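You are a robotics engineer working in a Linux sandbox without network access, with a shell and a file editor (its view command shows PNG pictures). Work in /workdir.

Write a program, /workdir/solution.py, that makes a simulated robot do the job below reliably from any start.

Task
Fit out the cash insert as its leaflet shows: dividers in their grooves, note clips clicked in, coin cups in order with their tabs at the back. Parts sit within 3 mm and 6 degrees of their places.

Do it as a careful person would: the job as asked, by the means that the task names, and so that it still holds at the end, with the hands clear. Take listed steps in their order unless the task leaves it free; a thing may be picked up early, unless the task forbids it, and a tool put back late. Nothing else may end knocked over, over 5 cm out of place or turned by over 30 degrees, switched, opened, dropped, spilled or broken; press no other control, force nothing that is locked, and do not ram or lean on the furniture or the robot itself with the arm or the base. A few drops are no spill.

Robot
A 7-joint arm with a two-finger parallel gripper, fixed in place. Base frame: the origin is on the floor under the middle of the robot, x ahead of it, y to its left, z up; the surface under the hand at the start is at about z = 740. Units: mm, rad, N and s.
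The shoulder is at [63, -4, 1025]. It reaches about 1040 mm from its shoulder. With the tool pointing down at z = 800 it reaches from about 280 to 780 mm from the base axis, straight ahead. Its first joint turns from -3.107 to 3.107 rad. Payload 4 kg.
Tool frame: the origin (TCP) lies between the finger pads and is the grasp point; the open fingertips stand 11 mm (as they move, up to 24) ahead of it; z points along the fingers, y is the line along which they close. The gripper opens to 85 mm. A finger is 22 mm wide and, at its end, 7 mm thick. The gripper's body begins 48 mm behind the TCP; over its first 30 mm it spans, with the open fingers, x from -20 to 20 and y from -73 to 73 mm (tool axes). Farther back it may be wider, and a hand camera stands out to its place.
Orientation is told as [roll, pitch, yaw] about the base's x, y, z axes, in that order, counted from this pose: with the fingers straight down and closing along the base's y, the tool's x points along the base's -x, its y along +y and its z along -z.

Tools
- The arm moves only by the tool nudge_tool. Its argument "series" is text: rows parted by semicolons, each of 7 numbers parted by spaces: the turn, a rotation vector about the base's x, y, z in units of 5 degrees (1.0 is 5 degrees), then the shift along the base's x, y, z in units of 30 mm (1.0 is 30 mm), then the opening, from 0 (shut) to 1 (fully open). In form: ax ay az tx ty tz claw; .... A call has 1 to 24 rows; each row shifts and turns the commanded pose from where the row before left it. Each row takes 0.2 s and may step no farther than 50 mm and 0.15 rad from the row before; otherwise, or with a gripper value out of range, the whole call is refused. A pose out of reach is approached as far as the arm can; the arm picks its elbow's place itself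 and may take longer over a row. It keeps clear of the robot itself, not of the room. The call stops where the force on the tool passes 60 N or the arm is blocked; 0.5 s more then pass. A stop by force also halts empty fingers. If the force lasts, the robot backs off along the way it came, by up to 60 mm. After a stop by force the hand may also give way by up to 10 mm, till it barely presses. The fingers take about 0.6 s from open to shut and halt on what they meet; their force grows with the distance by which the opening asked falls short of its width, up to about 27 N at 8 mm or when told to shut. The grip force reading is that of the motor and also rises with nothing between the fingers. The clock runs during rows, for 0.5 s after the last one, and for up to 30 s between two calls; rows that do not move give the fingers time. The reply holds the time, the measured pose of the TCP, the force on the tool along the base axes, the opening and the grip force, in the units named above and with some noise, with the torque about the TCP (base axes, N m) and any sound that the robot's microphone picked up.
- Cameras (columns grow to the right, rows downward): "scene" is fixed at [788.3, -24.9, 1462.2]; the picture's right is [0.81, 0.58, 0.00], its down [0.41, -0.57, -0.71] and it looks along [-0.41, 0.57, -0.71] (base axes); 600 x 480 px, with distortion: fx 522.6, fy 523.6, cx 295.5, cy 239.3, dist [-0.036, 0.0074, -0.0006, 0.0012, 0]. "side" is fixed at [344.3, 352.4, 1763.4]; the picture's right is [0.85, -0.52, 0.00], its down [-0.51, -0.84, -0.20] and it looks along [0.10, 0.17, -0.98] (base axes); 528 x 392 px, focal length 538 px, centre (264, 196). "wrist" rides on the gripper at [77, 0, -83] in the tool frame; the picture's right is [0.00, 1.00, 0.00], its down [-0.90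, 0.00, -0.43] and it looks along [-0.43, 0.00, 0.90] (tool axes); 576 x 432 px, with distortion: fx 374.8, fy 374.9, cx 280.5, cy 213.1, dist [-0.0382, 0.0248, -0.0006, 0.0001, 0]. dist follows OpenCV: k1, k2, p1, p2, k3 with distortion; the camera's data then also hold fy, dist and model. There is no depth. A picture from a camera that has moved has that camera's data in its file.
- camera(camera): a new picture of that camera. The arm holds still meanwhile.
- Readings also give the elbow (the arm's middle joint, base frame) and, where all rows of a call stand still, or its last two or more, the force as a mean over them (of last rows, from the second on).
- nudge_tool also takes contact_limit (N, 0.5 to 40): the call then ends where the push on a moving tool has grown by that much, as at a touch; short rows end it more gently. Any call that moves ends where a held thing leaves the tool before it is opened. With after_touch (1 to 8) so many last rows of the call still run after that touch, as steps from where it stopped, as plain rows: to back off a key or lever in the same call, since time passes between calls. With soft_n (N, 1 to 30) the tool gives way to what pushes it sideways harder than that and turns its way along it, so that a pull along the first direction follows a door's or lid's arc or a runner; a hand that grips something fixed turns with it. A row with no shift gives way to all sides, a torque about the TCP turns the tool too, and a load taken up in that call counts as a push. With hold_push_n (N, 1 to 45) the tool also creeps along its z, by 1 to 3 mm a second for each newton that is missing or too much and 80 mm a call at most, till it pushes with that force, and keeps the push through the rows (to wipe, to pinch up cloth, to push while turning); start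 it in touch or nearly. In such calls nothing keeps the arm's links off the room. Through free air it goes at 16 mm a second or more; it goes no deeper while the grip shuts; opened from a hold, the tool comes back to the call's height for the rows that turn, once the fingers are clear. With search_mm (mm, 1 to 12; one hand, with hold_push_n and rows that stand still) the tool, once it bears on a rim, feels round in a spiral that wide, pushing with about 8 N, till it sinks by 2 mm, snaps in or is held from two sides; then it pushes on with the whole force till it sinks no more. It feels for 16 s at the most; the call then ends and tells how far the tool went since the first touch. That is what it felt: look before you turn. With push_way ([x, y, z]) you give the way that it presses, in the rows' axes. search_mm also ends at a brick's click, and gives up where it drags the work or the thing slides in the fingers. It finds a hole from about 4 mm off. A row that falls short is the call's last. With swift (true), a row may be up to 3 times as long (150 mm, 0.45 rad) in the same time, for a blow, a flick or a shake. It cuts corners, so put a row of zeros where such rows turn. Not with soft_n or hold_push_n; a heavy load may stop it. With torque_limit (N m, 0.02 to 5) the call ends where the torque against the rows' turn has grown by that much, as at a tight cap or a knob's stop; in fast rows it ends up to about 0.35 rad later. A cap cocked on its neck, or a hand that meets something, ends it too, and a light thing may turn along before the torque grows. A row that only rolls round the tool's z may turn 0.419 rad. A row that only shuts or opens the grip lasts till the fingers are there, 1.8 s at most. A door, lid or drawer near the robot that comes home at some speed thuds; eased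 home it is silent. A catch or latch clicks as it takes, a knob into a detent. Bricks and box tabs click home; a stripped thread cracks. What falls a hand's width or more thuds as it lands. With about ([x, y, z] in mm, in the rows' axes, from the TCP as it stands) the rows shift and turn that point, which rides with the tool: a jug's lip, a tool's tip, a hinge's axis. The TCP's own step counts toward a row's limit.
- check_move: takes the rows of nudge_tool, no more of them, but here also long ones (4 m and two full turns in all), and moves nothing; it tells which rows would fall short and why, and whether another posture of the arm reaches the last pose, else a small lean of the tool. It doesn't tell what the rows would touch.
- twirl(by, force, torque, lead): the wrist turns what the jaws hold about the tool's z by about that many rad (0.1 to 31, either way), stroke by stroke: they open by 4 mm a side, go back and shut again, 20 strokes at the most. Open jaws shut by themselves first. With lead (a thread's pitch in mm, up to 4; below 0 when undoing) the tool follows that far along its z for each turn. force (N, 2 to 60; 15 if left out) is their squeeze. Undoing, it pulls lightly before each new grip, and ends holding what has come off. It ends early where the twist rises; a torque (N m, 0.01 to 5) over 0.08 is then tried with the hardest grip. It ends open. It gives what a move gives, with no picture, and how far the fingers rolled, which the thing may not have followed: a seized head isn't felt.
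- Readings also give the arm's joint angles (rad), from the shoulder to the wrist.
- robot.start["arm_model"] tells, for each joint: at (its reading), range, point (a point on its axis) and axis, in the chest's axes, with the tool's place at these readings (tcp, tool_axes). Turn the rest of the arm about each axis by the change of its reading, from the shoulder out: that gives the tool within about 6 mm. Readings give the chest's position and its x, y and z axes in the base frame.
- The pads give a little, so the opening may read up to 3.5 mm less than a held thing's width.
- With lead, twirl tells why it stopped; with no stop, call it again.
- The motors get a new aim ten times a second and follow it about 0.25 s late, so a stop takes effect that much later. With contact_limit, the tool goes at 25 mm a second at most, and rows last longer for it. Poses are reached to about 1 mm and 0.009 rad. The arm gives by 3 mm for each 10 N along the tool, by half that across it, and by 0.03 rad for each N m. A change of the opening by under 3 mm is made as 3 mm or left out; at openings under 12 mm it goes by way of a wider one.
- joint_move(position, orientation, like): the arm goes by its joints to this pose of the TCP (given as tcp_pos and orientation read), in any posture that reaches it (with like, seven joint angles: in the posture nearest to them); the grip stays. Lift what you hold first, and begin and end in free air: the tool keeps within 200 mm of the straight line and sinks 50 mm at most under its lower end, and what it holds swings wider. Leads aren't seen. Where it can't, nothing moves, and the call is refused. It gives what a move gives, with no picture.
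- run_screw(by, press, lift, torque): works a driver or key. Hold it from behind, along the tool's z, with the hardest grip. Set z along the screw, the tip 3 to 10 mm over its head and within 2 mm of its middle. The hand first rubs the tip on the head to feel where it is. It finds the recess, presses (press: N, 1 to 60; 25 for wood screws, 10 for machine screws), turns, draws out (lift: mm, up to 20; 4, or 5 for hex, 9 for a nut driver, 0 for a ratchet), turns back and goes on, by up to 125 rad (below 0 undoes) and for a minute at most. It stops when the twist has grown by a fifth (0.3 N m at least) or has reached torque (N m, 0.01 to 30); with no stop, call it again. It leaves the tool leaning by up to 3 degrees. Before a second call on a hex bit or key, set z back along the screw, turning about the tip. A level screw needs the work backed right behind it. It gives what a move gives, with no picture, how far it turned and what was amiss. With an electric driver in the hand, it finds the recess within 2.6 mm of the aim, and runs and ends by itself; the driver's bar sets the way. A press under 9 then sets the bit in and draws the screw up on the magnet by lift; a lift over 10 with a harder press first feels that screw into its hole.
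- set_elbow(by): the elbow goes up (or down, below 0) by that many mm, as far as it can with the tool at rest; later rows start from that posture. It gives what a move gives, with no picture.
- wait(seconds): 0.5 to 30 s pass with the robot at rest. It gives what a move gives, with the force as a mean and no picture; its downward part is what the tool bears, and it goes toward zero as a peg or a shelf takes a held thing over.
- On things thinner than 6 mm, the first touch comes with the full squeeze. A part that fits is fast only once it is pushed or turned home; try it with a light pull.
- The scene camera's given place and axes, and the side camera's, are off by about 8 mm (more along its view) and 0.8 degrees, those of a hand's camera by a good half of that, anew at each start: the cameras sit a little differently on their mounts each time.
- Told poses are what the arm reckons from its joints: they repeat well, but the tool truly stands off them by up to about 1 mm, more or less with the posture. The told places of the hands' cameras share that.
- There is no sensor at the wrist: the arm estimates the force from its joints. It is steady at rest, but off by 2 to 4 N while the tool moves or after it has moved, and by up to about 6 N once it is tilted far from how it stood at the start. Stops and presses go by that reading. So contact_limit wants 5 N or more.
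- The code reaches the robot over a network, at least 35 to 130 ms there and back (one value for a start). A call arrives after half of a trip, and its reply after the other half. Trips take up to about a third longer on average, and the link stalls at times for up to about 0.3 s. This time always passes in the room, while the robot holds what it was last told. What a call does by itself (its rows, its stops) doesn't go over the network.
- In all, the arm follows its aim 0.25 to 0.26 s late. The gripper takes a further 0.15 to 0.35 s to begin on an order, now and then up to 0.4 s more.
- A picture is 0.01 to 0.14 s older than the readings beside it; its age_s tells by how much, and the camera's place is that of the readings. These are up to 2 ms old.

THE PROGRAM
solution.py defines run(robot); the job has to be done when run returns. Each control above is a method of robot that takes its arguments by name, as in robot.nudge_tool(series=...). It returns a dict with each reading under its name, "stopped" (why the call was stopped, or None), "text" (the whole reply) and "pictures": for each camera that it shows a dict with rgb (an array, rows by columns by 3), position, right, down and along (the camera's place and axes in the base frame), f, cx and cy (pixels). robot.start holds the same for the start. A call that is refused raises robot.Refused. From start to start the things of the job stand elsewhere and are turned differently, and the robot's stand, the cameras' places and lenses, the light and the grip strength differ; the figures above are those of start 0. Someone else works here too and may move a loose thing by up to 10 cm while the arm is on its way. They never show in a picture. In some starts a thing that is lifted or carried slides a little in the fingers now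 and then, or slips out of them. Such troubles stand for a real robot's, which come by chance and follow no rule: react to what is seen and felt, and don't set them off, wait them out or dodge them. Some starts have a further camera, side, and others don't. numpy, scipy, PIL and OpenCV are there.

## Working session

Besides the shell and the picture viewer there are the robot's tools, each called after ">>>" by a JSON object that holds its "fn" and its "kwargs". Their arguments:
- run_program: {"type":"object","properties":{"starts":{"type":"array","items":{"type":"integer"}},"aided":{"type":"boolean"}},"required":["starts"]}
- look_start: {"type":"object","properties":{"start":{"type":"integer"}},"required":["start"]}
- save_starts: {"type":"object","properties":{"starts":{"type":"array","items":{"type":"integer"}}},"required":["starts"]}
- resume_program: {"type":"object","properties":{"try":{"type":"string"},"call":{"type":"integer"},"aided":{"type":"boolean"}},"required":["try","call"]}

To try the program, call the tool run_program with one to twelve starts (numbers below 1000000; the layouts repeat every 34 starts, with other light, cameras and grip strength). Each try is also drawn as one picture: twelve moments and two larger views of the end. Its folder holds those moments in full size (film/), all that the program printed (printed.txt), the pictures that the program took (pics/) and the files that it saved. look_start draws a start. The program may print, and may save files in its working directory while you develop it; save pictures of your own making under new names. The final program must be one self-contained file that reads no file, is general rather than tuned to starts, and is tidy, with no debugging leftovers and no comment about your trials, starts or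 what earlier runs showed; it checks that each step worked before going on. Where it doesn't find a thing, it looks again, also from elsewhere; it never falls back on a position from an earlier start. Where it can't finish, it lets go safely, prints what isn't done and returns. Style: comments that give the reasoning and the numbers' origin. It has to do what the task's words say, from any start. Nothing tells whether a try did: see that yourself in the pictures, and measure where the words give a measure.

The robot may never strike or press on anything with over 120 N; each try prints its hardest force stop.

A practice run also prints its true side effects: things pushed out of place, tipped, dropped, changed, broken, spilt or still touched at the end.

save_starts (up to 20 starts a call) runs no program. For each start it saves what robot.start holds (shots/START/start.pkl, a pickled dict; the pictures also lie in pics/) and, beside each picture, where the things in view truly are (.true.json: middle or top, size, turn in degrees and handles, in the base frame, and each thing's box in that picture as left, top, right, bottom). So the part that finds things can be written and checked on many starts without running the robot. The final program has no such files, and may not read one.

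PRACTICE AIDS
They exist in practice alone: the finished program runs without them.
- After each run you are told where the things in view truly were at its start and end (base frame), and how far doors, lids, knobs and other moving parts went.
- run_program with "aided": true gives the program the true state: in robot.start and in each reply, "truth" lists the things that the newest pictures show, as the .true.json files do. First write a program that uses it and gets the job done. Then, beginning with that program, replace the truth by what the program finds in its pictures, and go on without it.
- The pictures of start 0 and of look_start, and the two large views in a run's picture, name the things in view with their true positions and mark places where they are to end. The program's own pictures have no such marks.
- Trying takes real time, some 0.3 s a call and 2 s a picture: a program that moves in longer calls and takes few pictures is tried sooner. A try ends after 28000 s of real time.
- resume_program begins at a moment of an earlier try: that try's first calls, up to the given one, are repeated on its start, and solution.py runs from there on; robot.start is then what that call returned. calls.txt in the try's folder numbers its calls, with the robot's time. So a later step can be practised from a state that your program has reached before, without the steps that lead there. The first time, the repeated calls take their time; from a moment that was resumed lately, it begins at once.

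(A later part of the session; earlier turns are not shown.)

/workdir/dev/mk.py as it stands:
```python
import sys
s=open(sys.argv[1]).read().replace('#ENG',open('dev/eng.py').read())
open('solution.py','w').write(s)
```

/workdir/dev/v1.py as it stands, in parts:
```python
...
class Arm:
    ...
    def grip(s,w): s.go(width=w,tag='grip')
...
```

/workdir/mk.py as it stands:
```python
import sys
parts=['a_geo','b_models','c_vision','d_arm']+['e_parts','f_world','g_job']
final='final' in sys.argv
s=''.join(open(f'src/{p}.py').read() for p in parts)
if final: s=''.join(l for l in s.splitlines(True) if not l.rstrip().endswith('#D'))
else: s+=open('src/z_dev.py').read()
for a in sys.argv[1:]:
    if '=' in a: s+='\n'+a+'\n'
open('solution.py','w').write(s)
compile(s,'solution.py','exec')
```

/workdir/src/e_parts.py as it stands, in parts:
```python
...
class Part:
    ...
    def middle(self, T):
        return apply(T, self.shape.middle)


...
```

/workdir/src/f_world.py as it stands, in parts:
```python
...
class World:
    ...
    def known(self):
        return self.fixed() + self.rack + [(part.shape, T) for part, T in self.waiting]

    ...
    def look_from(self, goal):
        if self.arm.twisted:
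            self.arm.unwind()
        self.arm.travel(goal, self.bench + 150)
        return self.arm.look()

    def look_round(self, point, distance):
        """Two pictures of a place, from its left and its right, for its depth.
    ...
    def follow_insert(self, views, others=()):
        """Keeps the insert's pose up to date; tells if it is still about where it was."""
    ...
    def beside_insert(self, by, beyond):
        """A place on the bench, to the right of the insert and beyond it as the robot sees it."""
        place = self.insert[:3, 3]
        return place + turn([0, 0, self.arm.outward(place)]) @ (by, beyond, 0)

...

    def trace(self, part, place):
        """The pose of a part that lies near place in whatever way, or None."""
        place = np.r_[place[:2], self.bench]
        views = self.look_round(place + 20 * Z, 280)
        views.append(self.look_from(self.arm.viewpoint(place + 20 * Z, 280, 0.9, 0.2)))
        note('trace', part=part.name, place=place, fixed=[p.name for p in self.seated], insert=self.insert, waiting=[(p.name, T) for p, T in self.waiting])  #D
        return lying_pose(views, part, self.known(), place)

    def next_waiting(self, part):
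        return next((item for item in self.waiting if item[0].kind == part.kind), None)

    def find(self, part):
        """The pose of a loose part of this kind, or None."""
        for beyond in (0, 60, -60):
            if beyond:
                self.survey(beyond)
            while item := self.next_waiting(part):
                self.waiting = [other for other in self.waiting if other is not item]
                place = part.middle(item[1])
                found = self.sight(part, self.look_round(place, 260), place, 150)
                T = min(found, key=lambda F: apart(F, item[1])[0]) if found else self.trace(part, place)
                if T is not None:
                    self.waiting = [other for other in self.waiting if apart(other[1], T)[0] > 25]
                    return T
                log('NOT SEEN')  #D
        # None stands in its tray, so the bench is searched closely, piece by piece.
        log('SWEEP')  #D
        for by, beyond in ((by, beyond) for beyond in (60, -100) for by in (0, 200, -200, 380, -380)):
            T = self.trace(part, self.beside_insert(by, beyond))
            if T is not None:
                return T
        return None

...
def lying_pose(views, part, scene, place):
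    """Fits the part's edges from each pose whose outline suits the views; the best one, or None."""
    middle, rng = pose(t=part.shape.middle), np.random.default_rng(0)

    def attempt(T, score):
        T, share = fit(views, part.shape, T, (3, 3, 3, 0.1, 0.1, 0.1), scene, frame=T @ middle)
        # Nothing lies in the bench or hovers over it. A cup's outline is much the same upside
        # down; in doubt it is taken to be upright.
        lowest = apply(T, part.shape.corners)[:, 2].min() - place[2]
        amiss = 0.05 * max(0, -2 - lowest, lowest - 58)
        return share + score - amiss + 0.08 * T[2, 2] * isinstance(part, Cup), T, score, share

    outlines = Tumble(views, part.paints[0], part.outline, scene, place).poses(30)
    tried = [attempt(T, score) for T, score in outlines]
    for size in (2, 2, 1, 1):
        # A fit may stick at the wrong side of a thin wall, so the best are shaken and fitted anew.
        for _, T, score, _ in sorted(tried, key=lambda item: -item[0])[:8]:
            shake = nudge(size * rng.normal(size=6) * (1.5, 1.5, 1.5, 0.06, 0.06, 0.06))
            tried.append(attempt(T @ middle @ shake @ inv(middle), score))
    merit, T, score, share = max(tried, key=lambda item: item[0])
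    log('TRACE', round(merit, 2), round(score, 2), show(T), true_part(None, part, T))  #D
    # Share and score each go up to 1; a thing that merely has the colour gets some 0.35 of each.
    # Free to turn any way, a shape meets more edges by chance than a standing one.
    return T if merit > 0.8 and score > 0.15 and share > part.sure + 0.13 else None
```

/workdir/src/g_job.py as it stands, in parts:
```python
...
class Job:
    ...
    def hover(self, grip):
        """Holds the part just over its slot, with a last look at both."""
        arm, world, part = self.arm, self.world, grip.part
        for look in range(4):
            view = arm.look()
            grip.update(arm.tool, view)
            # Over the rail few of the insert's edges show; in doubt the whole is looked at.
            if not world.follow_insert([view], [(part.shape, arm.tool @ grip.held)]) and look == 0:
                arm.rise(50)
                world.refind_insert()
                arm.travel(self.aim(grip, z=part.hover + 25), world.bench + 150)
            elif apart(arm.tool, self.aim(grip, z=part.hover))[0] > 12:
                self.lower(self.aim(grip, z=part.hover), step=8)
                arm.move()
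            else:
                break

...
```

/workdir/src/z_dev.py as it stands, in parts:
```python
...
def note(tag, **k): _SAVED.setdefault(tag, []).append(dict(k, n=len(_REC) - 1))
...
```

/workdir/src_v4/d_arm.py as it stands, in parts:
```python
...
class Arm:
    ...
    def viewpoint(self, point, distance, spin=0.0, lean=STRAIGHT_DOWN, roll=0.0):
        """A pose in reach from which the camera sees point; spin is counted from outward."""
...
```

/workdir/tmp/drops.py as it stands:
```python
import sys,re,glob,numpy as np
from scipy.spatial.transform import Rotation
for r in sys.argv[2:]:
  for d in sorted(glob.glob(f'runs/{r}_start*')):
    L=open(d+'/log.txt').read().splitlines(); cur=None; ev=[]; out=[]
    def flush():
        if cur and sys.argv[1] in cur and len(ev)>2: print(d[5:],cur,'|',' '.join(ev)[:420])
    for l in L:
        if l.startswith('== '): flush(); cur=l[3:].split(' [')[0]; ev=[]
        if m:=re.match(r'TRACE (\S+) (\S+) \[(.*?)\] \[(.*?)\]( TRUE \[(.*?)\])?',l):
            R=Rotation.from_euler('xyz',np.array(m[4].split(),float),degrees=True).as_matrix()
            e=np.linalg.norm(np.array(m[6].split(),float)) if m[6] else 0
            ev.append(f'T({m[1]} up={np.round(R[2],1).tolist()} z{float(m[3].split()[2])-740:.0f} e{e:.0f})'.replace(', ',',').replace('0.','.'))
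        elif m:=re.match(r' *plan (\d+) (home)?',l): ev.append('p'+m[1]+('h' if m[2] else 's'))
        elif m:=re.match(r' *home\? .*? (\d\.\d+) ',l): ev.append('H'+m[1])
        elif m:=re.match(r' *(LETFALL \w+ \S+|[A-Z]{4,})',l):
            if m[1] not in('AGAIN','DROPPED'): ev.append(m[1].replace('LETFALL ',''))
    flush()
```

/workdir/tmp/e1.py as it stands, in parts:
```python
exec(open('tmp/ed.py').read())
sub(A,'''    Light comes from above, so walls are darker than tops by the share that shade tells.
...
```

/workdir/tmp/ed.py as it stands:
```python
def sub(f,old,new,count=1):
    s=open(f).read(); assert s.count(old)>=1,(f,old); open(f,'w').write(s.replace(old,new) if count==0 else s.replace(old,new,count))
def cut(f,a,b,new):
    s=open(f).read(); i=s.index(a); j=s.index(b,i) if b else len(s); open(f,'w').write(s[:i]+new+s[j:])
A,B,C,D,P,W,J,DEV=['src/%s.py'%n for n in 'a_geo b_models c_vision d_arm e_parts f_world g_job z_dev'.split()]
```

>>> {"fn": "run_program", "kwargs": {"starts": [1,3,16,8], "aided": true}}

```text
start 1: the program ran to its end; ended at 364 s after 252 calls; force stops 0; side effects: none; picture: runs/023_start1/film.png
truly, at the start (base frame, mm): spare cash insert middle [305.0, 511.0, 760.0], turned -42.0 degrees; note divider middle [562.0, 449.0, 769.0], turned -47.0 degrees; note divider middle [595.0, 414.0, 769.0], turned -47.0 degrees; note divider middle [628.0, 379.0, 769.0], turned -47.0 degrees; coin cup middle [48.0, 679.0, 769.0], turned -40.0 degrees; coin cup middle [178.0, 836.0, 769.0], turned -40.0 degrees; coin cup middle [176.0, 708.0, 769.0], turned -40.0 degrees; coin cup middle [110.0, 628.0, 769.0], turned -40.0 degrees; coin cup middle [115.0, 759.0, 769.0], turned -40.0 degrees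; note clip middle [448.0, 359.0, 770.0], turned -47.0 degrees; note clip middle [475.0, 330.0, 770.0], turned -47.0 degrees; note clip middle [502.0, 301.0, 770.0], turned -47.0 degrees; note clip middle [529.0, 271.0, 770.0], turned -47.0 degrees; narrow parts tray middle [536.0, 360.0, 759.0], turned -47.0 degrees
truly, at the end (base frame, mm): spare cash insert middle [305.0, 511.0, 760.0], turned -42.0 degrees; note divider middle [277.0, 579.0, 771.0], turned -42.0 degrees; note divider middle [327.0, 535.0, 771.0], turned -42.0 degrees; note divider middle [376.0, 490.0, 771.0], turned -42.0 degrees; coin cup middle [48.0, 679.0, 769.0], turned -40.0 degrees; coin cup middle [178.0, 836.0, 769.0], turned -40.0 degrees; coin cup middle [176.0, 708.0, 769.0], turned -40.0 degrees; coin cup middle [110.0, 628.0, 769.0], turned -40.0 degrees; coin cup middle [115.0, 759.0, 769.0], turned -40.0 degrees; note clip middle [282.0, 635.0, 774.0], turned -41.0 degrees; note clip middle [332.0, 591.0, 774.0], turned -42.0 degrees; note clip middle [381.0, 547.0, 774.0], turned -42.0 degrees; note clip middle [431.0, 502.0, 774.0], turned -42.0 degrees; narrow parts tray middle [145.0, 734.0, 746.0], turned -40.0 degrees; cash insert leaflet middle [589.0, 746.0, 873.0], turned -40.0 degrees; narrow parts tray middle [538.0, 357.0, 759.0], turned -47.0 degrees
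Not in place: white coin cup, yellow coin cup, green coin cup, blue coin cup, red coin cup

start 3: the program ran to its end; ended at 916 s after 542 calls; force stops 0; side effects: none; picture: runs/023_start3/film.png
truly, at the start (base frame, mm): spare cash insert middle [390.0, 538.0, 760.0], turned -46.0 degrees; note divider middle [554.0, 402.0, 769.0], turned -37.0 degrees; note divider middle [593.0, 374.0, 769.0], turned -37.0 degrees; note divider middle [631.0, 345.0, 769.0], turned -37.0 degrees; coin cup middle [78.0, 677.0, 769.0], turned -45.0 degrees; coin cup middle [223.0, 821.0, 769.0], turned -45.0 degrees; coin cup middle [208.0, 693.0, 769.0], turned -45.0 degrees; coin cup middle [135.0, 620.0, 769.0], turned -45.0 degrees; coin cup middle [152.0, 750.0, 769.0], turned -45.0 degrees; note clip middle [457.0, 293.0, 770.0], turned -37.0 degrees; note clip middle [489.0, 269.0, 770.0], turned -37.0 degrees; note clip middle [521.0, 245.0, 770.0], turned -37.0 degrees; note clip middle [553.0, 221.0, 770.0], turned -37.0 degrees; narrow parts tray middle [545.0, 310.0, 759.0], turned -37.0 degrees
truly, at the end (base frame, mm): spare cash insert middle [390.0, 538.0, 760.0], turned -46.0 degrees; note divider middle [366.0, 608.0, 771.0], turned -46.0 degrees; note divider middle [412.0, 559.0, 771.0], turned -45.0 degrees; note divider middle [459.0, 513.0, 771.0], turned -46.0 degrees; coin cup middle [78.0, 677.0, 769.0], turned -45.0 degrees; coin cup middle [223.0, 821.0, 769.0], turned -45.0 degrees; coin cup middle [208.0, 693.0, 769.0], turned -45.0 degrees; coin cup middle [135.0, 620.0, 769.0], turned -45.0 degrees; coin cup middle [152.0, 750.0, 769.0], turned -45.0 degrees; note clip middle [514.0, 521.0, 774.0], turned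 -46.0 degrees; note clip middle [375.0, 663.0, 774.0], turned -46.0 degrees; note clip middle [421.0, 616.0, 774.0], turned -46.0 degrees; note clip middle [468.0, 568.0, 774.0], turned -46.0 degrees; cash insert leaflet middle [574.0, 726.0, 873.0], turned -44.0 degrees; narrow parts tray middle [180.0, 722.0, 746.0], turned -45.0 degrees; narrow parts tray middle [546.0, 310.0, 759.0], turned -37.0 degrees
truly, parts that move: minus key slides from 0 (shut) to 3 (open) mm: -0 at the start, -0 to -0 on the way, -0 at the end
Not in place: white coin cup, yellow coin cup, green coin cup, blue coin cup, red coin cup

start 16: the program ran to its end; ended at 392 s after 252 calls; force stops 0; side effects: none; picture: runs/023_start16/film.png
truly, at the start (base frame, mm): spare cash insert middle [484.0, 402.0, 760.0], turned -144.0 degrees; note divider middle [672.0, 291.0, 769.0], turned -43.0 degrees; note divider middle [707.0, 258.0, 769.0], turned -43.0 degrees; note divider middle [742.0, 225.0, 769.0], turned -43.0 degrees; coin cup middle [190.0, 541.0, 769.0], turned -46.0 degrees; coin cup middle [337.0, 682.0, 769.0], turned -46.0 degrees; coin cup middle [321.0, 555.0, 769.0], turned -46.0 degrees; coin cup middle [246.0, 483.0, 769.0], turned -46.0 degrees; coin cup middle [265.0, 613.0, 769.0], turned -46.0 degrees; note clip middle [564.0, 192.0, 770.0], turned -43.0 degrees; note clip middle [594.0, 165.0, 770.0], turned -43.0 degrees; note clip middle [623.0, 138.0, 770.0], turned -43.0 degrees; note clip middle [652.0, 110.0, 770.0], turned -43.0 degrees; narrow parts tray middle [653.0, 199.0, 759.0], turned -43.0 degrees
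truly, at the end (base frame, mm): spare cash insert middle [484.0, 402.0, 760.0], turned -144.0 degrees; note divider middle [556.0, 415.0, 771.0], turned -144.0 degrees; note divider middle [502.0, 377.0, 771.0], turned -144.0 degrees; note divider middle [449.0, 337.0, 771.0], turned -144.0 degrees; coin cup middle [190.0, 541.0, 769.0], turned -46.0 degrees; coin cup middle [337.0, 682.0, 769.0], turned -46.0 degrees; coin cup middle [321.0, 555.0, 769.0], turned -46.0 degrees; coin cup middle [246.0, 483.0, 769.0], turned -46.0 degrees; coin cup middle [265.0, 613.0, 769.0], turned -46.0 degrees; note clip middle [610.0, 398.0, 774.0], turned -144.0 degrees; note clip middle [556.0, 359.0, 774.0], turned -144.0 degrees; note clip middle [502.0, 320.0, 774.0], turned -144.0 degrees; note clip middle [448.0, 281.0, 774.0], turned -144.0 degrees; cash insert leaflet middle [718.0, 589.0, 873.0], turned -46.0 degrees; narrow parts tray middle [293.0, 584.0, 746.0], turned -46.0 degrees; narrow parts tray middle [652.0, 199.0, 759.0], turned -43.0 degrees
truly, parts that move: minus key slides from 0 (shut) to 3 (open) mm: -0 at the start, -0 to -0 on the way, -0 at the end; drawer lock key turns from 0 (shut) to 90 (open) degrees: 0 at the start, 0 to 0 on the way, 0 at the end
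Not in place: white coin cup, yellow coin cup, green coin cup, blue coin cup, red coin cup

start 8: the program ran to its end; ended at 518 s after 316 calls; force stops 0; side effects: none; picture: runs/023_start8/film.png
truly, at the start (base frame, mm): spare cash insert middle [364.0, 375.0, 760.0], turned -43.0 degrees; note divider middle [602.0, 303.0, 769.0], turned -40.0 degrees; note divider middle [639.0, 272.0, 769.0], turned -40.0 degrees; note divider middle [675.0, 241.0, 769.0], turned -40.0 degrees; coin cup middle [89.0, 543.0, 769.0], turned -47.0 degrees; coin cup middle [237.0, 683.0, 769.0], turned -47.0 degrees; coin cup middle [219.0, 556.0, 769.0], turned -47.0 degrees; coin cup middle [143.0, 485.0, 769.0], turned -47.0 degrees; coin cup middle [164.0, 614.0, 769.0], turned -47.0 degrees; note clip middle [499.0, 199.0, 770.0], turned -40.0 degrees; note clip middle [530.0, 173.0, 770.0], turned -40.0 degrees; note clip middle [561.0, 148.0, 770.0], turned -40.0 degrees; note clip middle [591.0, 122.0, 770.0], turned -40.0 degrees; narrow parts tray middle [587.0, 211.0, 759.0], turned -40.0 degrees; narrow parts tray middle [192.0, 585.0, 746.0], turned -47.0 degrees
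truly, at the end (base frame, mm): spare cash insert middle [364.0, 375.0, 760.0], turned -43.0 degrees; note divider middle [338.0, 444.0, 771.0], turned -43.0 degrees; note divider middle [386.0, 398.0, 771.0], turned -44.0 degrees; note divider middle [434.0, 352.0, 771.0], turned -43.0 degrees; coin cup middle [89.0, 543.0, 769.0], turned -47.0 degrees; coin cup middle [237.0, 683.0, 769.0], turned -47.0 degrees; coin cup middle [219.0, 556.0, 769.0], turned -47.0 degrees; coin cup middle [143.0, 485.0, 769.0], turned -47.0 degrees; coin cup middle [164.0, 614.0, 769.0], turned -47.0 degrees; note clip middle [344.0, 500.0, 774.0], turned -44.0 degrees; note clip middle [489.0, 363.0, 774.0], turned -44.0 degrees; note clip middle [393.0, 454.0, 774.0], turned -44.0 degrees; note clip middle [441.0, 408.0, 774.0], turned -43.0 degrees; narrow parts tray middle [192.0, 585.0, 746.0], turned -47.0 degrees; cash insert leaflet middle [570.0, 654.0, 873.0], turned -51.0 degrees; narrow parts tray middle [590.0, 209.0, 759.0], turned -40.0 degrees
truly, parts that move: minus key slides from 0 (shut) to 3 (open) mm: -0 at the start, -0 to -0 on the way, -0 at the end
Not in place: white coin cup, yellow coin cup, green coin cup, blue coin cup, red coin cup
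```

```bash
cd /workdir; sed -i 's/\[:420\]/[:1500]/' tmp/drops.py; python3 tmp/drops.py clip 023; grep -h "rack" runs/023*/log.txt; grep -c snap runs/023*/log.txt
```

```text
023_start1 note clip 1 | p0h early 50 T(1.19 up=[-.0,.1,1.0] z39 e1) p0h H0.59
023_start1 note clip 4 | p0h early 27 T(1.15 up=[-.0,.1,1.0] z39 e1) p0h H0.59 H0.92 H0.9 H0.89 H0.74 H0.64 H0.67 H0.68 H0.93 H0.91 H0.9 H0.75 H0.66 H0.66 H0.64
023_start16 note clip 1 | p0h early 65 T(1.07 up=[.0,-.3,1.0] z9 e1) p1h H0.61
023_start16 note clip 2 | p0h early 52 T(1.18 up=[-.0,.1,1.0] z39 e1) p0h H0.64
023_start16 note clip 4 | p0h H0.62 H0.86 H0.87 H0.85 H0.58 H0.62 H0.5 H0.5 H0.86 H0.86 H0.84 H0.59 H0.63 H0.51 H0.48
023_start3 note clip 1 | p0h carry 0.35 T(.53 up=[-.2,.3,-.9] z21 e29) p0h H0.65
023_start3 note clip 2 | p0h carry 0.60 T(1.0 up=[.8,-.0,-.6] z26 e1) p2s T(1.09 up=[1.0,.0,-.0] z15 e1) p1s REFIND T(1.18 up=[-.0,-.3,1.0] z14 e0) p0h H0.62
023_start3 note clip 3 | p0h carry 0.30 T(1.14 up=[.0,-.0,-1.0] z22 e1) p2s REFIND T(.96 up=[1.0,.0,-.1] z16 e1) p4s REFIND T(1.09 up=[1.0,-.0,.0] z16 e1) p1s REFIND T(1.18 up=[-.0,-.3,1.0] z14 e1) p0h H0.66
023_start3 note clip 4 | SURVEY SURVEY SWEEP T(.62 up=[.1,.7,-.7] z42 e12) T(.56 up=[-.9,-.5,.2] z65 e201) T(.39 up=[.0,1.0,.3] z94 e302) T(-.27 up=[.1,.5,-.9] z11 e205) T(.41 up=[.9,-.1,.3] z15 e302) T(.8 up=[1.0,.0,-.1] z12 e1) T(1.0 up=[1.0,-.0,.0] z12 e1) p4s REFIND T(1.09 up=[1.0,.0,-.0] z15 e1) p1s T(1.24 up=[-.0,-.2,1.0] z14 e1) p0h H0.66 H0.92 H0.93 H0.95 H0.69 H0.59 H0.58 H0.62 H0.94 H0.94 H0.95 H0.75 H0.68 H0.64 H0.68
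023_start8 note clip 2 | p0h carry 0.20 T(.77 up=[1.0,.0,-.0] z16 e1) p0h H0.63
023_start8 note clip 4 | SURVEY SURVEY SWEEP T(.87 up=[.0,.0,1.0] z40 e0) T(1.0 up=[1.0,-.0,.0] z16 e1) p4s early 46 T(1.09 up=[1.0,.0,.0] z16 e0) p4s REFIND T(1.07 up=[1.0,-.0,.0] z16 e1) p1h H0.62 H0.93 H0.94 H0.94 H0.75 H0.68 H0.6 H0.61 H0.93 H0.94 H0.94 H0.74 H0.66 H0.59 H0.64
  rack 0.66 [514.4 339.1 739.7] [ -0. 0.  -47.1]
  rack 0.62 [632.4 177.1 739.6] [ -0.1  -0.  -42.7]
  rack 0.66 [526.8 285.5 740. ] [ -0. 0.  -36.7]
  rack 0 []
  rack 0 []
  rack 0.63 [567.8 187.8 739.7] [ -0.1   0.  -40.2]
  rack 0 []
  rack 0 []
runs/023_start1/log.txt:4
runs/023_start16/log.txt:4
runs/023_start3/log.txt:4
runs/023_start8/log.txt:4
```

```bash
cd /workdir && python3 - <<'E'
exec(open('tmp/ed.py').read())
cut(W,"    def trace(self","    def next_waiting",'''    def trace(self, part, place, distances=(280, 240)):
        """The pose of a part that lies near place in whatever way, or None.

        In doubt it looks again from nearer, straight at what seemed most like the part.
        """
        for distance in distances:
            place = np.r_[place[:2], self.bench]
            views = self.look_round(place + 20 * Z, distance)
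            views.append(self.look_from(self.arm.viewpoint(place + 20 * Z, distance, 0.9, 0.2)))
            note('trace', part=part.name, place=place, fixed=[p.name for p in self.seated], insert=self.insert, waiting=[(p.name, T) for p, T in self.waiting], rack=[T for _, T in self.rack])  #D
            T, sure = lying_pose(views, part, self.known(), place)
            if sure:
                return T
            place = part.middle(T)
        return None

''')
sub(W,"self.trace(part, self.beside_insert(by, beyond))","self.trace(part, self.beside_insert(by, beyond), [280])")
sub(W,'''    """Fits the part's edges from each pose whose outline suits the views; the best one, or None."""''','''    """Fits the part from each pose whose outline suits the views; the best, and if it is sure."""''')
sub(W,"return T if merit > 0.8 and score > 0.15 and share > part.sure + 0.13 else None","return T, merit > 0.8 and score > 0.15 and share > part.sure + 0.13")
sub(J,'''            if not world.follow_insert([view], [(part.shape, arm.tool @ grip.held)]) and look == 0:
''','''            followed = world.follow_insert([view], [(part.shape, arm.tool @ grip.held)])
            if not followed and look == 0 and grip.slot is part.slot:
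''')
E
python3 mk.py DROP=0.6 EARLY=0.3 "KINDS='divider'" "SKIP='clip cup'"
```

```text
(no output)
```

>>> {"fn": "run_program", "kwargs": {"starts": [1,3,16,8], "aided": true}}

```text
start 1: the program ran to its end; ended at 277 s after 162 calls; force stops 0; side effects: cash divider is still touched; picture: runs/024_start1/film.png
truly, at the start (base frame, mm): spare cash insert middle [305.0, 511.0, 760.0], turned -42.0 degrees; note divider middle [562.0, 449.0, 769.0], turned -47.0 degrees; note divider middle [595.0, 414.0, 769.0], turned -47.0 degrees; note divider middle [628.0, 379.0, 769.0], turned -47.0 degrees; coin cup middle [48.0, 679.0, 769.0], turned -40.0 degrees; coin cup middle [178.0, 836.0, 769.0], turned -40.0 degrees; coin cup middle [176.0, 708.0, 769.0], turned -40.0 degrees; coin cup middle [110.0, 628.0, 769.0], turned -40.0 degrees; coin cup middle [115.0, 759.0, 769.0], turned -40.0 degrees; note clip middle [448.0, 359.0, 770.0], turned -47.0 degrees; note clip middle [475.0, 330.0, 770.0], turned -47.0 degrees; note clip middle [502.0, 301.0, 770.0], turned -47.0 degrees; note clip middle [529.0, 271.0, 770.0], turned -47.0 degrees; narrow parts tray middle [536.0, 360.0, 759.0], turned -47.0 degrees
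truly, at the end (base frame, mm): spare cash insert middle [305.0, 511.0, 760.0], turned -42.0 degrees; note divider middle [276.0, 578.0, 771.0], turned -42.0 degrees; note divider middle [327.0, 535.0, 771.0], turned -42.0 degrees; note divider middle [342.0, 426.0, 774.0], turned -133.0 degrees; coin cup middle [48.0, 679.0, 769.0], turned -40.0 degrees; coin cup middle [178.0, 836.0, 769.0], turned -40.0 degrees; coin cup middle [176.0, 708.0, 769.0], turned -40.0 degrees; coin cup middle [110.0, 628.0, 769.0], turned -40.0 degrees; coin cup middle [115.0, 759.0, 769.0], turned -40.0 degrees; note clip middle [448.0, 359.0, 770.0], turned -47.0 degrees; note clip middle [475.0, 330.0, 770.0], turned -47.0 degrees; note clip middle [502.0, 300.0, 770.0], turned -47.0 degrees; note clip middle [529.0, 271.0, 770.0], turned -47.0 degrees; narrow parts tray middle [537.0, 359.0, 759.0], turned -47.0 degrees; narrow parts tray middle [145.0, 734.0, 746.0], turned -40.0 degrees; cash insert leaflet middle [589.0, 746.0, 873.0], turned -40.0 degrees
fer
    grip = self.pick(part, T)
  File "solution.py", line 1377, in pick
    return Grip(part, move, inv(move.grasp @ miss), arm.tool, arm.look())
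  File "solution.py", line 966, in __init__
    lines = sample(lines_of(view.image), view.project(points))
  File "solution.py", line 412, in sample
    both = cv2.remap(np.dstack([lines.real, lines.imag]), at, None, cv2.INTER_LINEAR)
cv2.error: OpenCV(4.12.0) /io/opencv/modules/imgproc/src/imgwarp.cpp:1713: error: (-215:Assertion failed) dst.cols < SHRT_MAX && dst.rows < SHRT_MAX && src.cols < SHRT_MAX && src.rows < SHRT_MAX in function 'remap'

start 3: the program ran to its end; ended at 1204 s after 497 calls; force stops 0; side effects: none; picture: runs/024_start3/film.png
truly, at the start (base frame, mm): spare cash insert middle [390.0, 538.0, 760.0], turned -46.0 degrees; note divider middle [554.0, 402.0, 769.0], turned -37.0 degrees; note divider middle [593.0, 374.0, 769.0], turned -37.0 degrees; note divider middle [631.0, 345.0, 769.0], turned -37.0 degrees; coin cup middle [78.0, 677.0, 769.0], turned -45.0 degrees; coin cup middle [223.0, 821.0, 769.0], turned -45.0 degrees; coin cup middle [208.0, 693.0, 769.0], turned -45.0 degrees; coin cup middle [135.0, 620.0, 769.0], turned -45.0 degrees; coin cup middle [152.0, 750.0, 769.0], turned -45.0 degrees; note clip middle [457.0, 293.0, 770.0], turned -37.0 degrees; note clip middle [489.0, 269.0, 770.0], turned -37.0 degrees; note clip middle [521.0, 245.0, 770.0], turned -37.0 degrees; note clip middle [553.0, 221.0, 770.0], turned -37.0 degrees; narrow parts tray middle [545.0, 310.0, 759.0], turned -37.0 degrees
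truly, at the end (base frame, mm): spare cash insert middle [392.0, 534.0, 760.0], turned -46.0 degrees; note divider middle [452.0, 514.0, 747.0], turned 30.0 degrees; note divider middle [369.0, 603.0, 771.0], turned -46.0 degrees; note divider middle [489.0, 477.0, 750.0], turned -81.0 degrees; coin cup middle [78.0, 677.0, 769.0], turned -45.0 degrees; coin cup middle [223.0, 821.0, 769.0], turned -45.0 degrees; coin cup middle [208.0, 693.0, 769.0], turned -45.0 degrees; coin cup middle [135.0, 620.0, 769.0], turned -45.0 degrees; coin cup middle [152.0, 750.0, 769.0], turned -45.0 degrees; note clip middle [457.0, 294.0, 770.0], turned -37.0 degrees; note clip middle [489.0, 270.0, 770.0], turned -37.0 degrees; note clip middle [521.0, 245.0, 770.0], turned -37.0 degrees; note clip middle [553.0, 221.0, 770.0], turned -37.0 degrees; cash insert leaflet middle [574.0, 726.0, 873.0], turned -44.0 degrees; narrow parts tray middle [180.0, 722.0, 746.0], turned -45.0 degrees; narrow parts tray middle [545.0, 310.0, 759.0], turned -37.0 degrees
solution.py:1364: UserWarning: Gimbal lock detected. Setting third angle to zero since it is not possible to uniquely determine all angles.
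  arm, move = self.arm, self.approach(part, T)
Not in place: divider 2, divider 3, note clip 1, note clip 2, note clip 3, note clip 4, white coin cup, yellow coin cup, green coin cup, blue coin cup, red coin cup

start 16: the program ran to its end; ended at 178 s after 106 calls; force stops 0; side effects: none; picture: runs/024_start16/film.png
truly, at the start (base frame, mm): spare cash insert middle [484.0, 402.0, 760.0], turned -144.0 degrees; note divider middle [672.0, 291.0, 769.0], turned -43.0 degrees; note divider middle [707.0, 258.0, 769.0], turned -43.0 degrees; note divider middle [742.0, 225.0, 769.0], turned -43.0 degrees; coin cup middle [190.0, 541.0, 769.0], turned -46.0 degrees; coin cup middle [337.0, 682.0, 769.0], turned -46.0 degrees; coin cup middle [321.0, 555.0, 769.0], turned -46.0 degrees; coin cup middle [246.0, 483.0, 769.0], turned -46.0 degrees; coin cup middle [265.0, 613.0, 769.0], turned -46.0 degrees; note clip middle [564.0, 192.0, 770.0], turned -43.0 degrees; note clip middle [594.0, 165.0, 770.0], turned -43.0 degrees; note clip middle [623.0, 138.0, 770.0], turned -43.0 degrees; note clip middle [652.0, 110.0, 770.0], turned -43.0 degrees; narrow parts tray middle [653.0, 199.0, 759.0], turned -43.0 degrees
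truly, at the end (base frame, mm): spare cash insert middle [484.0, 402.0, 760.0], turned -144.0 degrees; note divider middle [556.0, 415.0, 771.0], turned -144.0 degrees; note divider middle [502.0, 376.0, 771.0], turned -144.0 degrees; note divider middle [448.0, 338.0, 771.0], turned -144.0 degrees; coin cup middle [190.0, 541.0, 769.0], turned -46.0 degrees; coin cup middle [337.0, 682.0, 769.0], turned -46.0 degrees; coin cup middle [321.0, 555.0, 769.0], turned -46.0 degrees; coin cup middle [246.0, 483.0, 769.0], turned -46.0 degrees; coin cup middle [265.0, 613.0, 769.0], turned -46.0 degrees; note clip middle [564.0, 192.0, 770.0], turned -43.0 degrees; note clip middle [593.0, 165.0, 770.0], turned -43.0 degrees; note clip middle [623.0, 138.0, 770.0], turned -43.0 degrees; note clip middle [652.0, 111.0, 770.0], turned -43.0 degrees; cash insert leaflet middle [718.0, 589.0, 873.0], turned -46.0 degrees; narrow parts tray middle [293.0, 584.0, 746.0], turned -46.0 degrees; narrow parts tray middle [652.0, 199.0, 759.0], turned -43.0 degrees
Not in place: note clip 1, note clip 2, note clip 3, note clip 4, white coin cup, yellow coin cup, green coin cup, blue coin cup, red coin cup

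start 8: the program ran to its end; ended at 787 s after 374 calls; force stops 0; side effects: none; picture: runs/024_start8/film.png
truly, at the start (base frame, mm): spare cash insert middle [364.0, 375.0, 760.0], turned -43.0 degrees; note divider middle [602.0, 303.0, 769.0], turned -40.0 degrees; note divider middle [639.0, 272.0, 769.0], turned -40.0 degrees; note divider middle [675.0, 241.0, 769.0], turned -40.0 degrees; coin cup middle [89.0, 543.0, 769.0], turned -47.0 degrees; coin cup middle [237.0, 683.0, 769.0], turned -47.0 degrees; coin cup middle [219.0, 556.0, 769.0], turned -47.0 degrees; coin cup middle [143.0, 485.0, 769.0], turned -47.0 degrees; coin cup middle [164.0, 614.0, 769.0], turned -47.0 degrees; note clip middle [499.0, 199.0, 770.0], turned -40.0 degrees; note clip middle [530.0, 173.0, 770.0], turned -40.0 degrees; note clip middle [561.0, 148.0, 770.0], turned -40.0 degrees; note clip middle [591.0, 122.0, 770.0], turned -40.0 degrees; narrow parts tray middle [587.0, 211.0, 759.0], turned -40.0 degrees; narrow parts tray middle [192.0, 585.0, 746.0], turned -47.0 degrees
truly, at the end (base frame, mm): spare cash insert middle [364.0, 375.0, 760.0], turned -43.0 degrees; note divider middle [458.0, 426.0, 813.0], turned -133.0 degrees; note divider middle [338.0, 443.0, 771.0], turned -43.0 degrees; note divider middle [386.0, 397.0, 771.0], turned -43.0 degrees; coin cup middle [89.0, 543.0, 769.0], turned -47.0 degrees; coin cup middle [237.0, 683.0, 769.0], turned -47.0 degrees; coin cup middle [219.0, 556.0, 769.0], turned -47.0 degrees; coin cup middle [143.0, 485.0, 769.0], turned -47.0 degrees; coin cup middle [164.0, 614.0, 769.0], turned -47.0 degrees; note clip middle [500.0, 199.0, 770.0], turned -40.0 degrees; note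 clip middle [530.0, 173.0, 770.0], turned -40.0 degrees; note clip middle [561.0, 147.0, 770.0], turned -40.0 degrees; note clip middle [591.0, 121.0, 770.0], turned -40.0 degrees; narrow parts tray middle [192.0, 585.0, 746.0], turned -47.0 degrees; cash insert leaflet middle [571.0, 654.0, 873.0], turned -51.0 degrees; narrow parts tray middle [588.0, 210.0, 759.0], turned -40.0 degrees
truly, parts that move: minus key slides from 0 (shut) to 3 (open) mm: -0 at the start, -0 to -0 on the way, -0 at the end; void key slides from 0 (shut) to 3 (open) mm: -0 at the start, -0 to -0 on the way, -0 at the end; drawer lock key turns from 0 (shut) to 90 (open) degrees: 0 at the start, 0 to 0 on the way, 0 at the end
Not in place: divider 3, note clip 1, note clip 2, note clip 3, note clip 4, white coin cup, yellow coin cup, green coin cup, blue coin cup, red coin cup
```

```bash
cd /workdir; python3 tmp/drops.py divider 024 | fold -w 220; awk '/^== divider 3/{p=1} p' runs/024_start8/log.txt | grep -v "sight\| pic$" | cut -c1-200 | awk '/plan [2-9]|plan 1[0-9]/{q=1} q' | head -120
```

```text
024_start1 divider 3 | p0h carry 0.89 T(1.49 up=[1.0,.3,-.0] z25 e1) p2s T(1.39 up=[-1.0,.1,.0] z41 e1) p7s T(1.33 up=[1.0,-.0,-.0] z34 e0) DRAG T(1.52 up=[-1.0,-.0,.0] z33 e1) p4s
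024_start16 divider 3 | p0h H0.91 H0.86 H0.86 H0.81 H0.87 H0.87 H0.84
024_start3 divider 1 | p0h carry 0.85 T(1.44 up=[-1.0,.2,-.0] z21 e0) p3s T(.81 up=[-.1,.4,-.9] z64 e140) T(.74 up=[.5,.0,.9] z5 e162) p0h H0.92
024_start3 divider 2 | p0h carry 0.41 T(1.19 up=[-1.0,.0,.0] z9 e1) DRAG T(.94 up=[-1.0,-.0,-.0] z8 e0) T(1.15 up=[-1.0,-.0,-.0] z11 e1) p8s MISSED T(.92 up=[-1.0,-.0,-.0] z8 e1) T(1.12 up=[1.0,-.0,-.0] z11 e1) p8s MISSE
D T(.98 up=[-1.0,.0,-.0] z10 e2) T(1.11 up=[1.0,.0,-.0] z12 e1) p10s MISSED SURVEY SURVEY SWEEP T(1.05 up=[-1.0,-.0,-.0] z7 e1) T(.91 up=[-.7,.1,.7] z8 e218) T(.8 up=[.3,.3,-.9] z69 e183) T(.8 up=[.6,.3,-.7] z52 e198) T(
.42 up=[.4,-.0,.9] z4 e296) T(.67 up=[-.9,.1,-.3] z24 e9) T(.52 up=[-.0,-1.0,-.1] z101 e89) T(.58 up=[.6,-.3,.7] z22 e319) T(.41 up=[.7,-.1,-.7] z94 e435) T(.47 up=[.7,-.0,.7] z2 e474)
024_start3 divider 3 | SURVEY SURVEY SWEEP T(.76 up=[-.8,.1,-.6] z49 e197) T(.82 up=[-.7,.1,.7] z6 e210) T(.69 up=[.3,-.1,1.0] z11 e191) T(.83 up=[-.6,-.3,-.8] z54 e199) T(.57 up=[.6,-.0,.8] z10 e288) T(.47 up=[-.1,.0,-1
.0] z48 e17) T(.55 up=[.0,1.0,-.1] z119 e109) T(.47 up=[.5,-.7,-.5] z67 e294) T(.56 up=[-.4,.9,-.1] z87 e325) T(.52 up=[.6,-.0,.8] z0 e481) H0.95
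024_start3 divider 2 | SURVEY SURVEY SWEEP T(.75 up=[.8,-.2,.6] z10 e201) T(.96 up=[-.1,-.0,1.0] z-1 e170) T(.76 up=[.2,-.0,1.0] z6 e199) T(1.08 up=[-.5,.3,-.8] z65 e204) T(.55 up=[-.1,-.0,1.0] z5 e301) T(.78 up=[1.0,-.0
,.0] z10 e3) T(.5 up=[-.2,.9,-.4] z74 e58) T(.4 up=[.1,-.2,1.0] z24 e417) T(.38 up=[-.8,-.4,-.5] z84 e357) T(.43 up=[.7,.0,.7] z-2 e456)
024_start3 divider 3 | SURVEY SURVEY SWEEP T(.75 up=[.8,-.1,.6] z6 e200) T(.43 up=[-.6,.0,.8] z-5 e202) T(.82 up=[.3,-.2,.9] z17 e190) T(.96 up=[.6,-.3,.7] z27 e209) T(.53 up=[.0,-.2,1.0] z31 e296) T(.62 up=[-.9,.1,-.4] 
z26 e10) T(.55 up=[-.1,.9,-.3] z75 e60) T(.41 up=[.1,.9,.4] z66 e291) T(.22 up=[-.8,-.1,.6] z5 e439) T(.48 up=[-.0,.0,1.0] z5 e367) H0.95
024_start8 divider 1 | p0h early 51 T(.88 up=[-.6,-.1,-.8] z50 e202) T(.86 up=[.5,-.9,.0] z65 e159) p0h H0.9
024_start8 divider 3 | SURVEY p0h carry 0.84 T(1.41 up=[-1.0,-.3,-.0] z24 e1) p2s T(1.23 up=[.9,-.3,-.0] z24 e1) p3s T(1.3 up=[-1.0,.0,.0] z34 e1) p2s T(.71 up=[.0,-.0,-1.0] z60 e143) T(.5 up=[-.1,-1.0,-.1] z120 e228) SU
RVEY SURVEY SWEEP T(.66 up=[1.0,-.0,.1] z34 e104) T(.71 up=[.3,.0,-1.0] z46 e190) T(.69 up=[.9,-.0,-.5] z41 e51) T(.48 up=[.7,.5,-.5] z58 e359) T(.48 up=[-.1,-.1,-1.0] z52 e418) T(.56 up=[.3,-.8,-.5] z98 e192) T(.53 up=[
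-.7,.5,-.5] z104 e252) T(.39 up=[-1.0,.1,.0] z10 e390) T(.56 up=[.8,-.0,-.6] z70 e344) T(.48 up=[.6,-.0,.8] z1 e429) H0.91 H0.92
024_start8 divider 3 | SURVEY SURVEY SWEEP T(.66 up=[1.0,.0,-.2] z32 e107) T(.86 up=[.3,-.1,1.0] z5 e196) T(.58 up=[.9,.1,-.4] z40 e56) T(.25 up=[-.1,-1.0,-.0] z68 e408) T(.4 up=[.1,.1,-1.0] z52 e434) T(.61 up=[-.5,.8,-.
2] z91 e182) T(.51 up=[-.3,.4,.8] z84 e249) T(.44 up=[-.1,-1.0,-.1] z118 e240) T(.53 up=[.8,-.1,-.6] z66 e345) T(.49 up=[.6,-.0,.8] z2 e452) H0.92 H0.93
  plan 2 [ 58.2 101.9  73.1] [ 90.   -6.3 -90. ] tilts [0.58 0.61]
   #131 t241 [444.1, 353.5, 823.6] F [1.7, 0.0, -1.1] w 62.4 0.0   
  approach [462.  334.  764.6] [  91.7  -75.  -132.9] 0.73 [ 0.12 -0.21 -0.54] TRUE [0.5 0.4 0.5] tilt 91 z 765.0
   #133 t242 [445.2, 352.5, 815.3] F [-0.3, -0.2, -0.5] w 62.4 0.1   
   #134 t244 [444.1, 352.2, 778.9] F [0.1, -0.4, 1.4] w 62.4 0.1 {'contact_limit': 10}  
   #135 t246 [444.1, 352.2, 779.0] F [0.1, -0.3, 1.3] w 49.9 43.0   
   #137 t248 [444.4, 352.8, 804.3] F [0.8, -1.0, -3.5] w 49.9 42.1   
   #138 t249 [444.2, 352.0, 892.1] F [0.9, 0.3, -2.1] w 49.9 42.8   
   #139 t252 [449.8, 417.2, 894.0] F [-0.5, -0.7, 0.1] w 49.9 42.6   
  in hand 19.0 -14.0 0.46 0.42 TRUE [17.1  6.3  0.1] tilt 90 z 887.0
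  insert 0.41 [1.21 1.46 0.02]
   #141 t255 [439.8, 407.1, 914.7] F [-0.5, 0.0, 0.3] w 49.9 42.8 {'contact_limit': 10}  
   #142 t255 [439.9, 407.2, 914.7] F [-0.6, 0.0, 0.4] w 49.9 42.9   
  in hand 19.0 -14.0 0.6 0.57 TRUE [15.8  6.5 -0.5] tilt 90 z 905.0
  insert 0.78 [-0.31 -0.02  0.29]
   #144 t257 [435.3, 401.1, 912.6] F [0.8, 1.4, -0.3] w 49.9 43.2   
   #145 t261 [433.6, 401.0, 833.6] F [-1.0, 0.0, 3.2] w 49.9 42.6 {'contact_limit': 10}  
   #146 t262 [439.6, 407.1, 835.1] F [-0.8, -0.7, 0.0] w 49.9 42.7 {'contact_limit': 10}  
   #147 t264 [440.4, 406.8, 827.4] F [-0.8, 0.5, 2.0] w 49.9 43.0 {'contact_limit': 7}  
   #148 t265 [440.3, 406.8, 827.3] F [-0.9, 0.4, 2.2] w 61.7 0.0   
   #149 t266 [440.2, 406.9, 857.6] F [-0.6, 0.7, -0.4] w 61.7 0.1   
   #150 t267 [440.2, 406.6, 908.0] F [-0.8, 1.9, -0.4] w 61.7 0.1   
AGAIN divider 3
   #151 t269 [514.4, 411.6, 924.9] F [-1.2, 0.7, 0.1] w 85.2 0.0   
   #153 t271 [437.9, 479.8, 925.0] F [0.9, -0.5, 1.6] w 85.2 0.0   
   #155 t273 [457.4, 433.4, 935.5] F [-0.4, 0.9, -0.1] w 85.2 0.1   
TRACE 1.23 0.47 [526.7 458.8 764.2] [-90.3 -69.6  46.8] TRUE [ 0.9  0.  -0.3] tilt 90 z 765.0
  plan 3 [ 58.2 -39.9  73.1] [ 90. 6.3 -90. ] tilts [0.54 0.56]
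   #157 t283 [507.5, 476.1, 823.6] F [-0.3, 0.3, 0.2] w 62.4 0.1   
  approach [526.7 459.  764.2] [  90.3   69.6 -133.1] 0.71 [-0.06 -0.14  0.15] TRUE [-0.9  0.1 -0.5] tilt 90 z 765.0
   #159 t284 [507.8, 475.5, 814.0] F [-0.5, 0.8, 1.6] w 62.4 0.0   
   #160 t286 [507.9, 475.5, 778.4] F [-0.8, 0.2, 2.3] w 62.4 0.0 {'contact_limit': 10}  
   #161 t288 [507.9, 475.5, 778.9] F [-0.8, 0.2, 2.5] w 49.9 43.3   
   #163 t289 [507.3, 476.2, 804.0] F [0.1, -0.1, -0.6] w 49.9 43.1   
   #164 t291 [507.5, 475.6, 892.6] F [-0.4, -0.5, -0.3] w 49.9 42.7   
   #165 t294 [368.8, 331.9, 892.7] F [0.4, 0.3, -2.5] w 49.9 42.6   
  in hand -0.5 0.0 0.54 0.51 TRUE [-0.4 -0.3 -0.4] tilt 91 z 885.0
  insert 0.78 [ 0.9   0.   -0.53]
   #167 t296 [369.9, 331.9, 905.2] F [-0.4, -0.5, -2.2] w 49.9 42.7 {'contact_limit': 10}  
   #168 t296 [369.7, 331.8, 904.8] F [-0.5, -0.3, -2.0] w 49.9 42.4   
  in hand -1.0 0.0 0.61 0.58 TRUE [-0.1 -0.5 -0.6] tilt 90 z 897.0
  insert 0.81 [ 0.03 -0.02  0.2 ]
   #170 t298 [374.3, 336.8, 901.5] F [-1.1, -1.4, -1.5] w 49.9 43.0   
   #171 t302 [374.0, 337.4, 825.1] F [-1.2, 0.4, 0.0] w 49.9 42.1 {'contact_limit': 10}  
   #172 t303 [370.3, 330.8, 823.9] F [2.5, 1.4, -1.0] w 49.9 42.2 {'contact_limit': 10}  
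   #173 t305 [369.2, 331.7, 820.5] F [1.6, -0.4, 0.2] w 49.9 42.5 {'contact_limit': 7} stopped in row 4: the force on the tool changed by as much as was asked; the commanded pose now lies on the row's
   #174 t306 [369.1, 330.7, 820.9] F [0.0, -0.2, -1.2] w 61.7 0.0   
   #175 t307 [369.1, 331.0, 850.7] F [-0.6, 0.0, -3.1] w 61.7 0.0   
   #176 t308 [369.5, 330.9, 901.0] F [1.2, 0.1, -3.4] w 61.7 0.1   
AGAIN divider 3
   #177 t310 [416.4, 307.8, 925.3] F [-0.2, 1.1, -1.9] w 85.2 0.1   
   #179 t312 [340.4, 377.4, 924.7] F [-0.7, -0.3, 1.5] w 85.2 0.1   
   #181 t314 [359.3, 332.7, 936.5] F [-1.0, 1.8, -0.5] w 85.2 0.1   
TRACE 1.3 0.43 [365.  290.5 773.5] [  66.9   88.9 -158.9] TRUE [-0.3 -0.7  0.2] tilt 90 z 774.0
  plan 2 [ 58.2 101.9  73.1] [ 90.   -6.3 -90. ] tilts [0.72 0.76]
   #183 t327 [353.6, 312.2, 832.3] F [0.8, -0.6, -0.9] w 62.4 0.1   
  approach [365.1 289.9 773.5] [-71.1 -88.7  25.2] 0.88 [ 0.02 -0.35 -0.47] TRUE [0.3 1.  0.6] tilt 90 z 774.0
   #185 t328 [352.2, 312.3, 823.2] F [1.2, -0.6, -1.1] w 62.4 0.1   
   #186 t330 [352.9, 312.9, 788.5] F [0.7, 0.3, 0.4] w 62.4 0.1 {'contact_limit': 10}  
   #187 t332 [353.3, 313.2, 788.9] F [0.4, -0.7, -0.7] w 49.9 42.7   
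   #189 t333 [353.5, 312.8, 814.2] F [-0.1, 0.0, -2.7] w 49.9 42.8   
   #190 t335 [353.3, 313.2, 894.8] F [-0.5, -0.3, -3.6] w 49.9 43.2   
   #191 t338 [449.0, 413.8, 894.0] F [-0.8, -0.8, 1.7] w 49.9 42.8   
  in hand -0.0 0.0 0.63 0.63 TRUE [ 0.2  0.  -0.2] tilt 90 z 885.0
  insert 0.76 [-1.34  0.1  -0.  ]
   #193 t340 [447.1, 416.0, 907.4] F [-0.6, 0.8, -0.8] w 49.9 42.2 {'contact_limit': 10}  
   #194 t341 [447.6, 415.9, 907.1] F [-0.9, 0.3, -0.8] w 49.9 41.9   
  in hand -0.0 0.0 0.71 0.71 TRUE [-0.  -0.  -0.6] tilt 90 z 898.0
  insert 0.8 [ 0.13 -0.15 -0.07]
   #196 t343 [442.4, 410.8, 903.2] F [0.5, 1.6, 1.0] w 49.9 42.2   
   #197 t346 [442.1, 409.0, 826.7] F [-0.4, 1.1, 2.0] w 49.9 42.7 {'contact_limit': 10}  
   #198 t348 [447.9, 415.7, 825.3] F [-1.6, -1.4, 1.4] w 49.9 42.8 {'contact_limit': 10}  
   #199 t349 [447.6, 415.6, 821.8] F [-0.2, 1.7, 2.6] w 49.9 42.5 {'contact_limit': 7} stopped in row 4: the force on the tool changed by as much as was asked; the commanded pose now lies on the row's
   #200 t350 [447.6, 416.4, 821.7] F [-0.4, 0.2, 1.7] w 61.7 0.0   
   #201 t352 [447.5, 416.3, 851.5] F [0.0, 0.5, 0.6] w 61.7 0.0   
   #202 t353 [448.4, 415.9, 902.3] F [-1.3, 0.7, -0.3] w 61.7 0.1   
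AGAIN divider 3
   #203 t355 [512.7, 410.8, 925.2] F [-0.8, -1.0, -0.6] w 85.2 0.0   
   #205 t357 [438.0, 480.1, 925.9] F [-0.9, -0.3, 0.1] w 85.2 0.1   
   #207 t359 [456.4, 434.0, 935.3] F [-0.8, 0.7, -0.7] w 85.2 0.1   
TRACE 0.71 0.26 [585.2 476.3 800.5] [-179.5   -2.5   39.4] TRUE [-129.5  -42.1  -42.9] tilt 90 z 813.0
   #209 t368 [616.2, 451.3, 888.6] F [-1.2, 1.1, -0.5] w 85.2 0.0   
   #211 t370 [563.4, 511.5, 890.9] F [-1.5, 0.8, -0.2] w 85.2 0.1   
   #213 t372 [586.3, 475.9, 896.1] F [0.4, 1.4, -0.8] w 85.2 0.1   
TRACE 0.5 0.31 [643.6 503.7 859.5] [-97.8   7.4 -90.4] TRUE [  84.4   60.7 -203.4] tilt 90 z 813.0
   #215 t381 [122.7, 607.1, 1062.0] F [0.0, 1.3, -0.3] w 85.2 0.1   
   #217 t383 [256.0, 496.8, 1061.0] F [-0.5, 0.4, -0.1] w 85.2 0.1   
   #219 t386 [507.8, 298.4, 1062.5] F [-1.2, 1.5, 0.0] w 85.2 0.0   
   #221 t388 [644.1, 194.4, 1061.1] F [-1.4, 1.3, 0.3] w 85.2 0.1   
  rack 0.65 [567.8 186.9 739.6] [ -0. 0.  -40.3]
SURVEY ['cli', 'gre', 'blu', 'cli', 'cli', 'red', 'whi', 'yel', 'cli']
   #223 t413 [52.5, 512.7, 1061.7] F [1.3, 0.3, -0.2] w 85.2 0.0   
   #225 t415 [184.9, 402.2, 1062.0] F [-1.8, 2.0, 0.3] w 85.2 0.0   
   #227 t417 [431.3, 205.8, 1061.4] F [-1.6, 1.6, 0.6] w 85.2 0.1   
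   #229 t419 [568.7, 104.2, 1062.4] F [-1.3, 1.1, 0.4] w 85.2 0.1   
  rack 0.51 [568.  186.9 739.7] [ -0. 0.  -40.4]
SURVEY ['cli', 'gre', 'blu', 'cli', 'cli', 'red', 'whi', 'yel', 'cli']
SWEEP
   #231 t446 [457.5, 410.6, 925.1] F [0.8, -0.4, -1.1] w 85.2 0.0   
   #233 t448 [377.4, 475.5, 925.7] F [-0.9, -0.6, 0.0] w 85.2 0.2   
   #235 t450 [399.0, 430.5, 935.0] F [-0.5, 0.6, -0.1] w 85.2 0.1   
TRACE 0.66 0.19 [378.6 313.7 773.9] [ -2.8 -84.8  49.6] TRUE [  3.2  51.6 -90.8] tilt 0 z 771.0
   #237 t461 [606.4, 267.2, 924.9] F [1.0, 0.2, -1.8] w 85.2 0.0   
   #239 t464 [554.0, 354.3, 925.2] F [-0.7, 1.2, 1.8] w 85.2 0.0   
   #241 t466 [558.4, 307.0, 935.7] F [-0.7, 1.1, -0.1] w 85.2 0.1   
TRACE 0.71 0.34 [619.3 497.5 785.7] [179.7 -17.4  -1.8] TRUE [-143.5   76.9  -98.3] tilt 90 z 813.0
   #243 t472 [300.3, 555.4, 924.4] F [0.7, 0.8, -0.7] w 85.2 0.2   
   #245 t474 [204.3, 587.5, 926.1] F [-0.9, -0.3, 0.3] w 85.2 0.1   
   #247 t476 [239.5, 554.0, 935.3] F [-1.4, 0.4, 0.2] w 85.2 0.0   
TRACE 0.69 0.2 [295.9 501.4 780.7] [-179.8  -60.   -43.6] TRUE [26.9 13.5 41.1] tilt 0 z 771.0
   #249 t486 [738.5, 143.9, 924.2] F [-1.1, 1.1, 0.2] w 85.2 0.0   
   #251 t488 [709.4, 242.5, 925.0] F [-0.2, 0.8, 0.8] w 85.2 0.1   
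   #253 t491 [701.4, 194.4, 935.2] F [0.1, 1.9, 1.3] w 85.2 0.0   
TRACE 0.48 0.13 [657.9 103.7 797.6] [137.9 -43.9 171.6] TRUE [187.2 108.4 286.9] tilt 90 z 813.0
   #255 t501 [156.9, 680.4, 925.9] F [0.4, -0.9, -2.2] w 85.2 0.0   
   #257 t503 [53.4, 687.9, 925.2] F [0.4, -0.2, 1.6] w 85.2 0.1   
   #259 t506 [95.6, 664.7, 934.5] F [-0.4, 0.6, -0.9] w 85.2 0.1   
TRACE 0.48 0.19 [-73.5 523.3 792.1] [-176.1 3.7  -90.4] TRUE [  78.9 -409.9   18.9] tilt 0 z 771.0
   #261 t514 [357.5, 284.3, 925.9] F [-1.1, 1.7, -0.6] w 85.2 0.0   
   #263 t516 [277.1, 349.4, 925.3] F [0.6, 0.3, 0.0] w 85.2 0.1   
```

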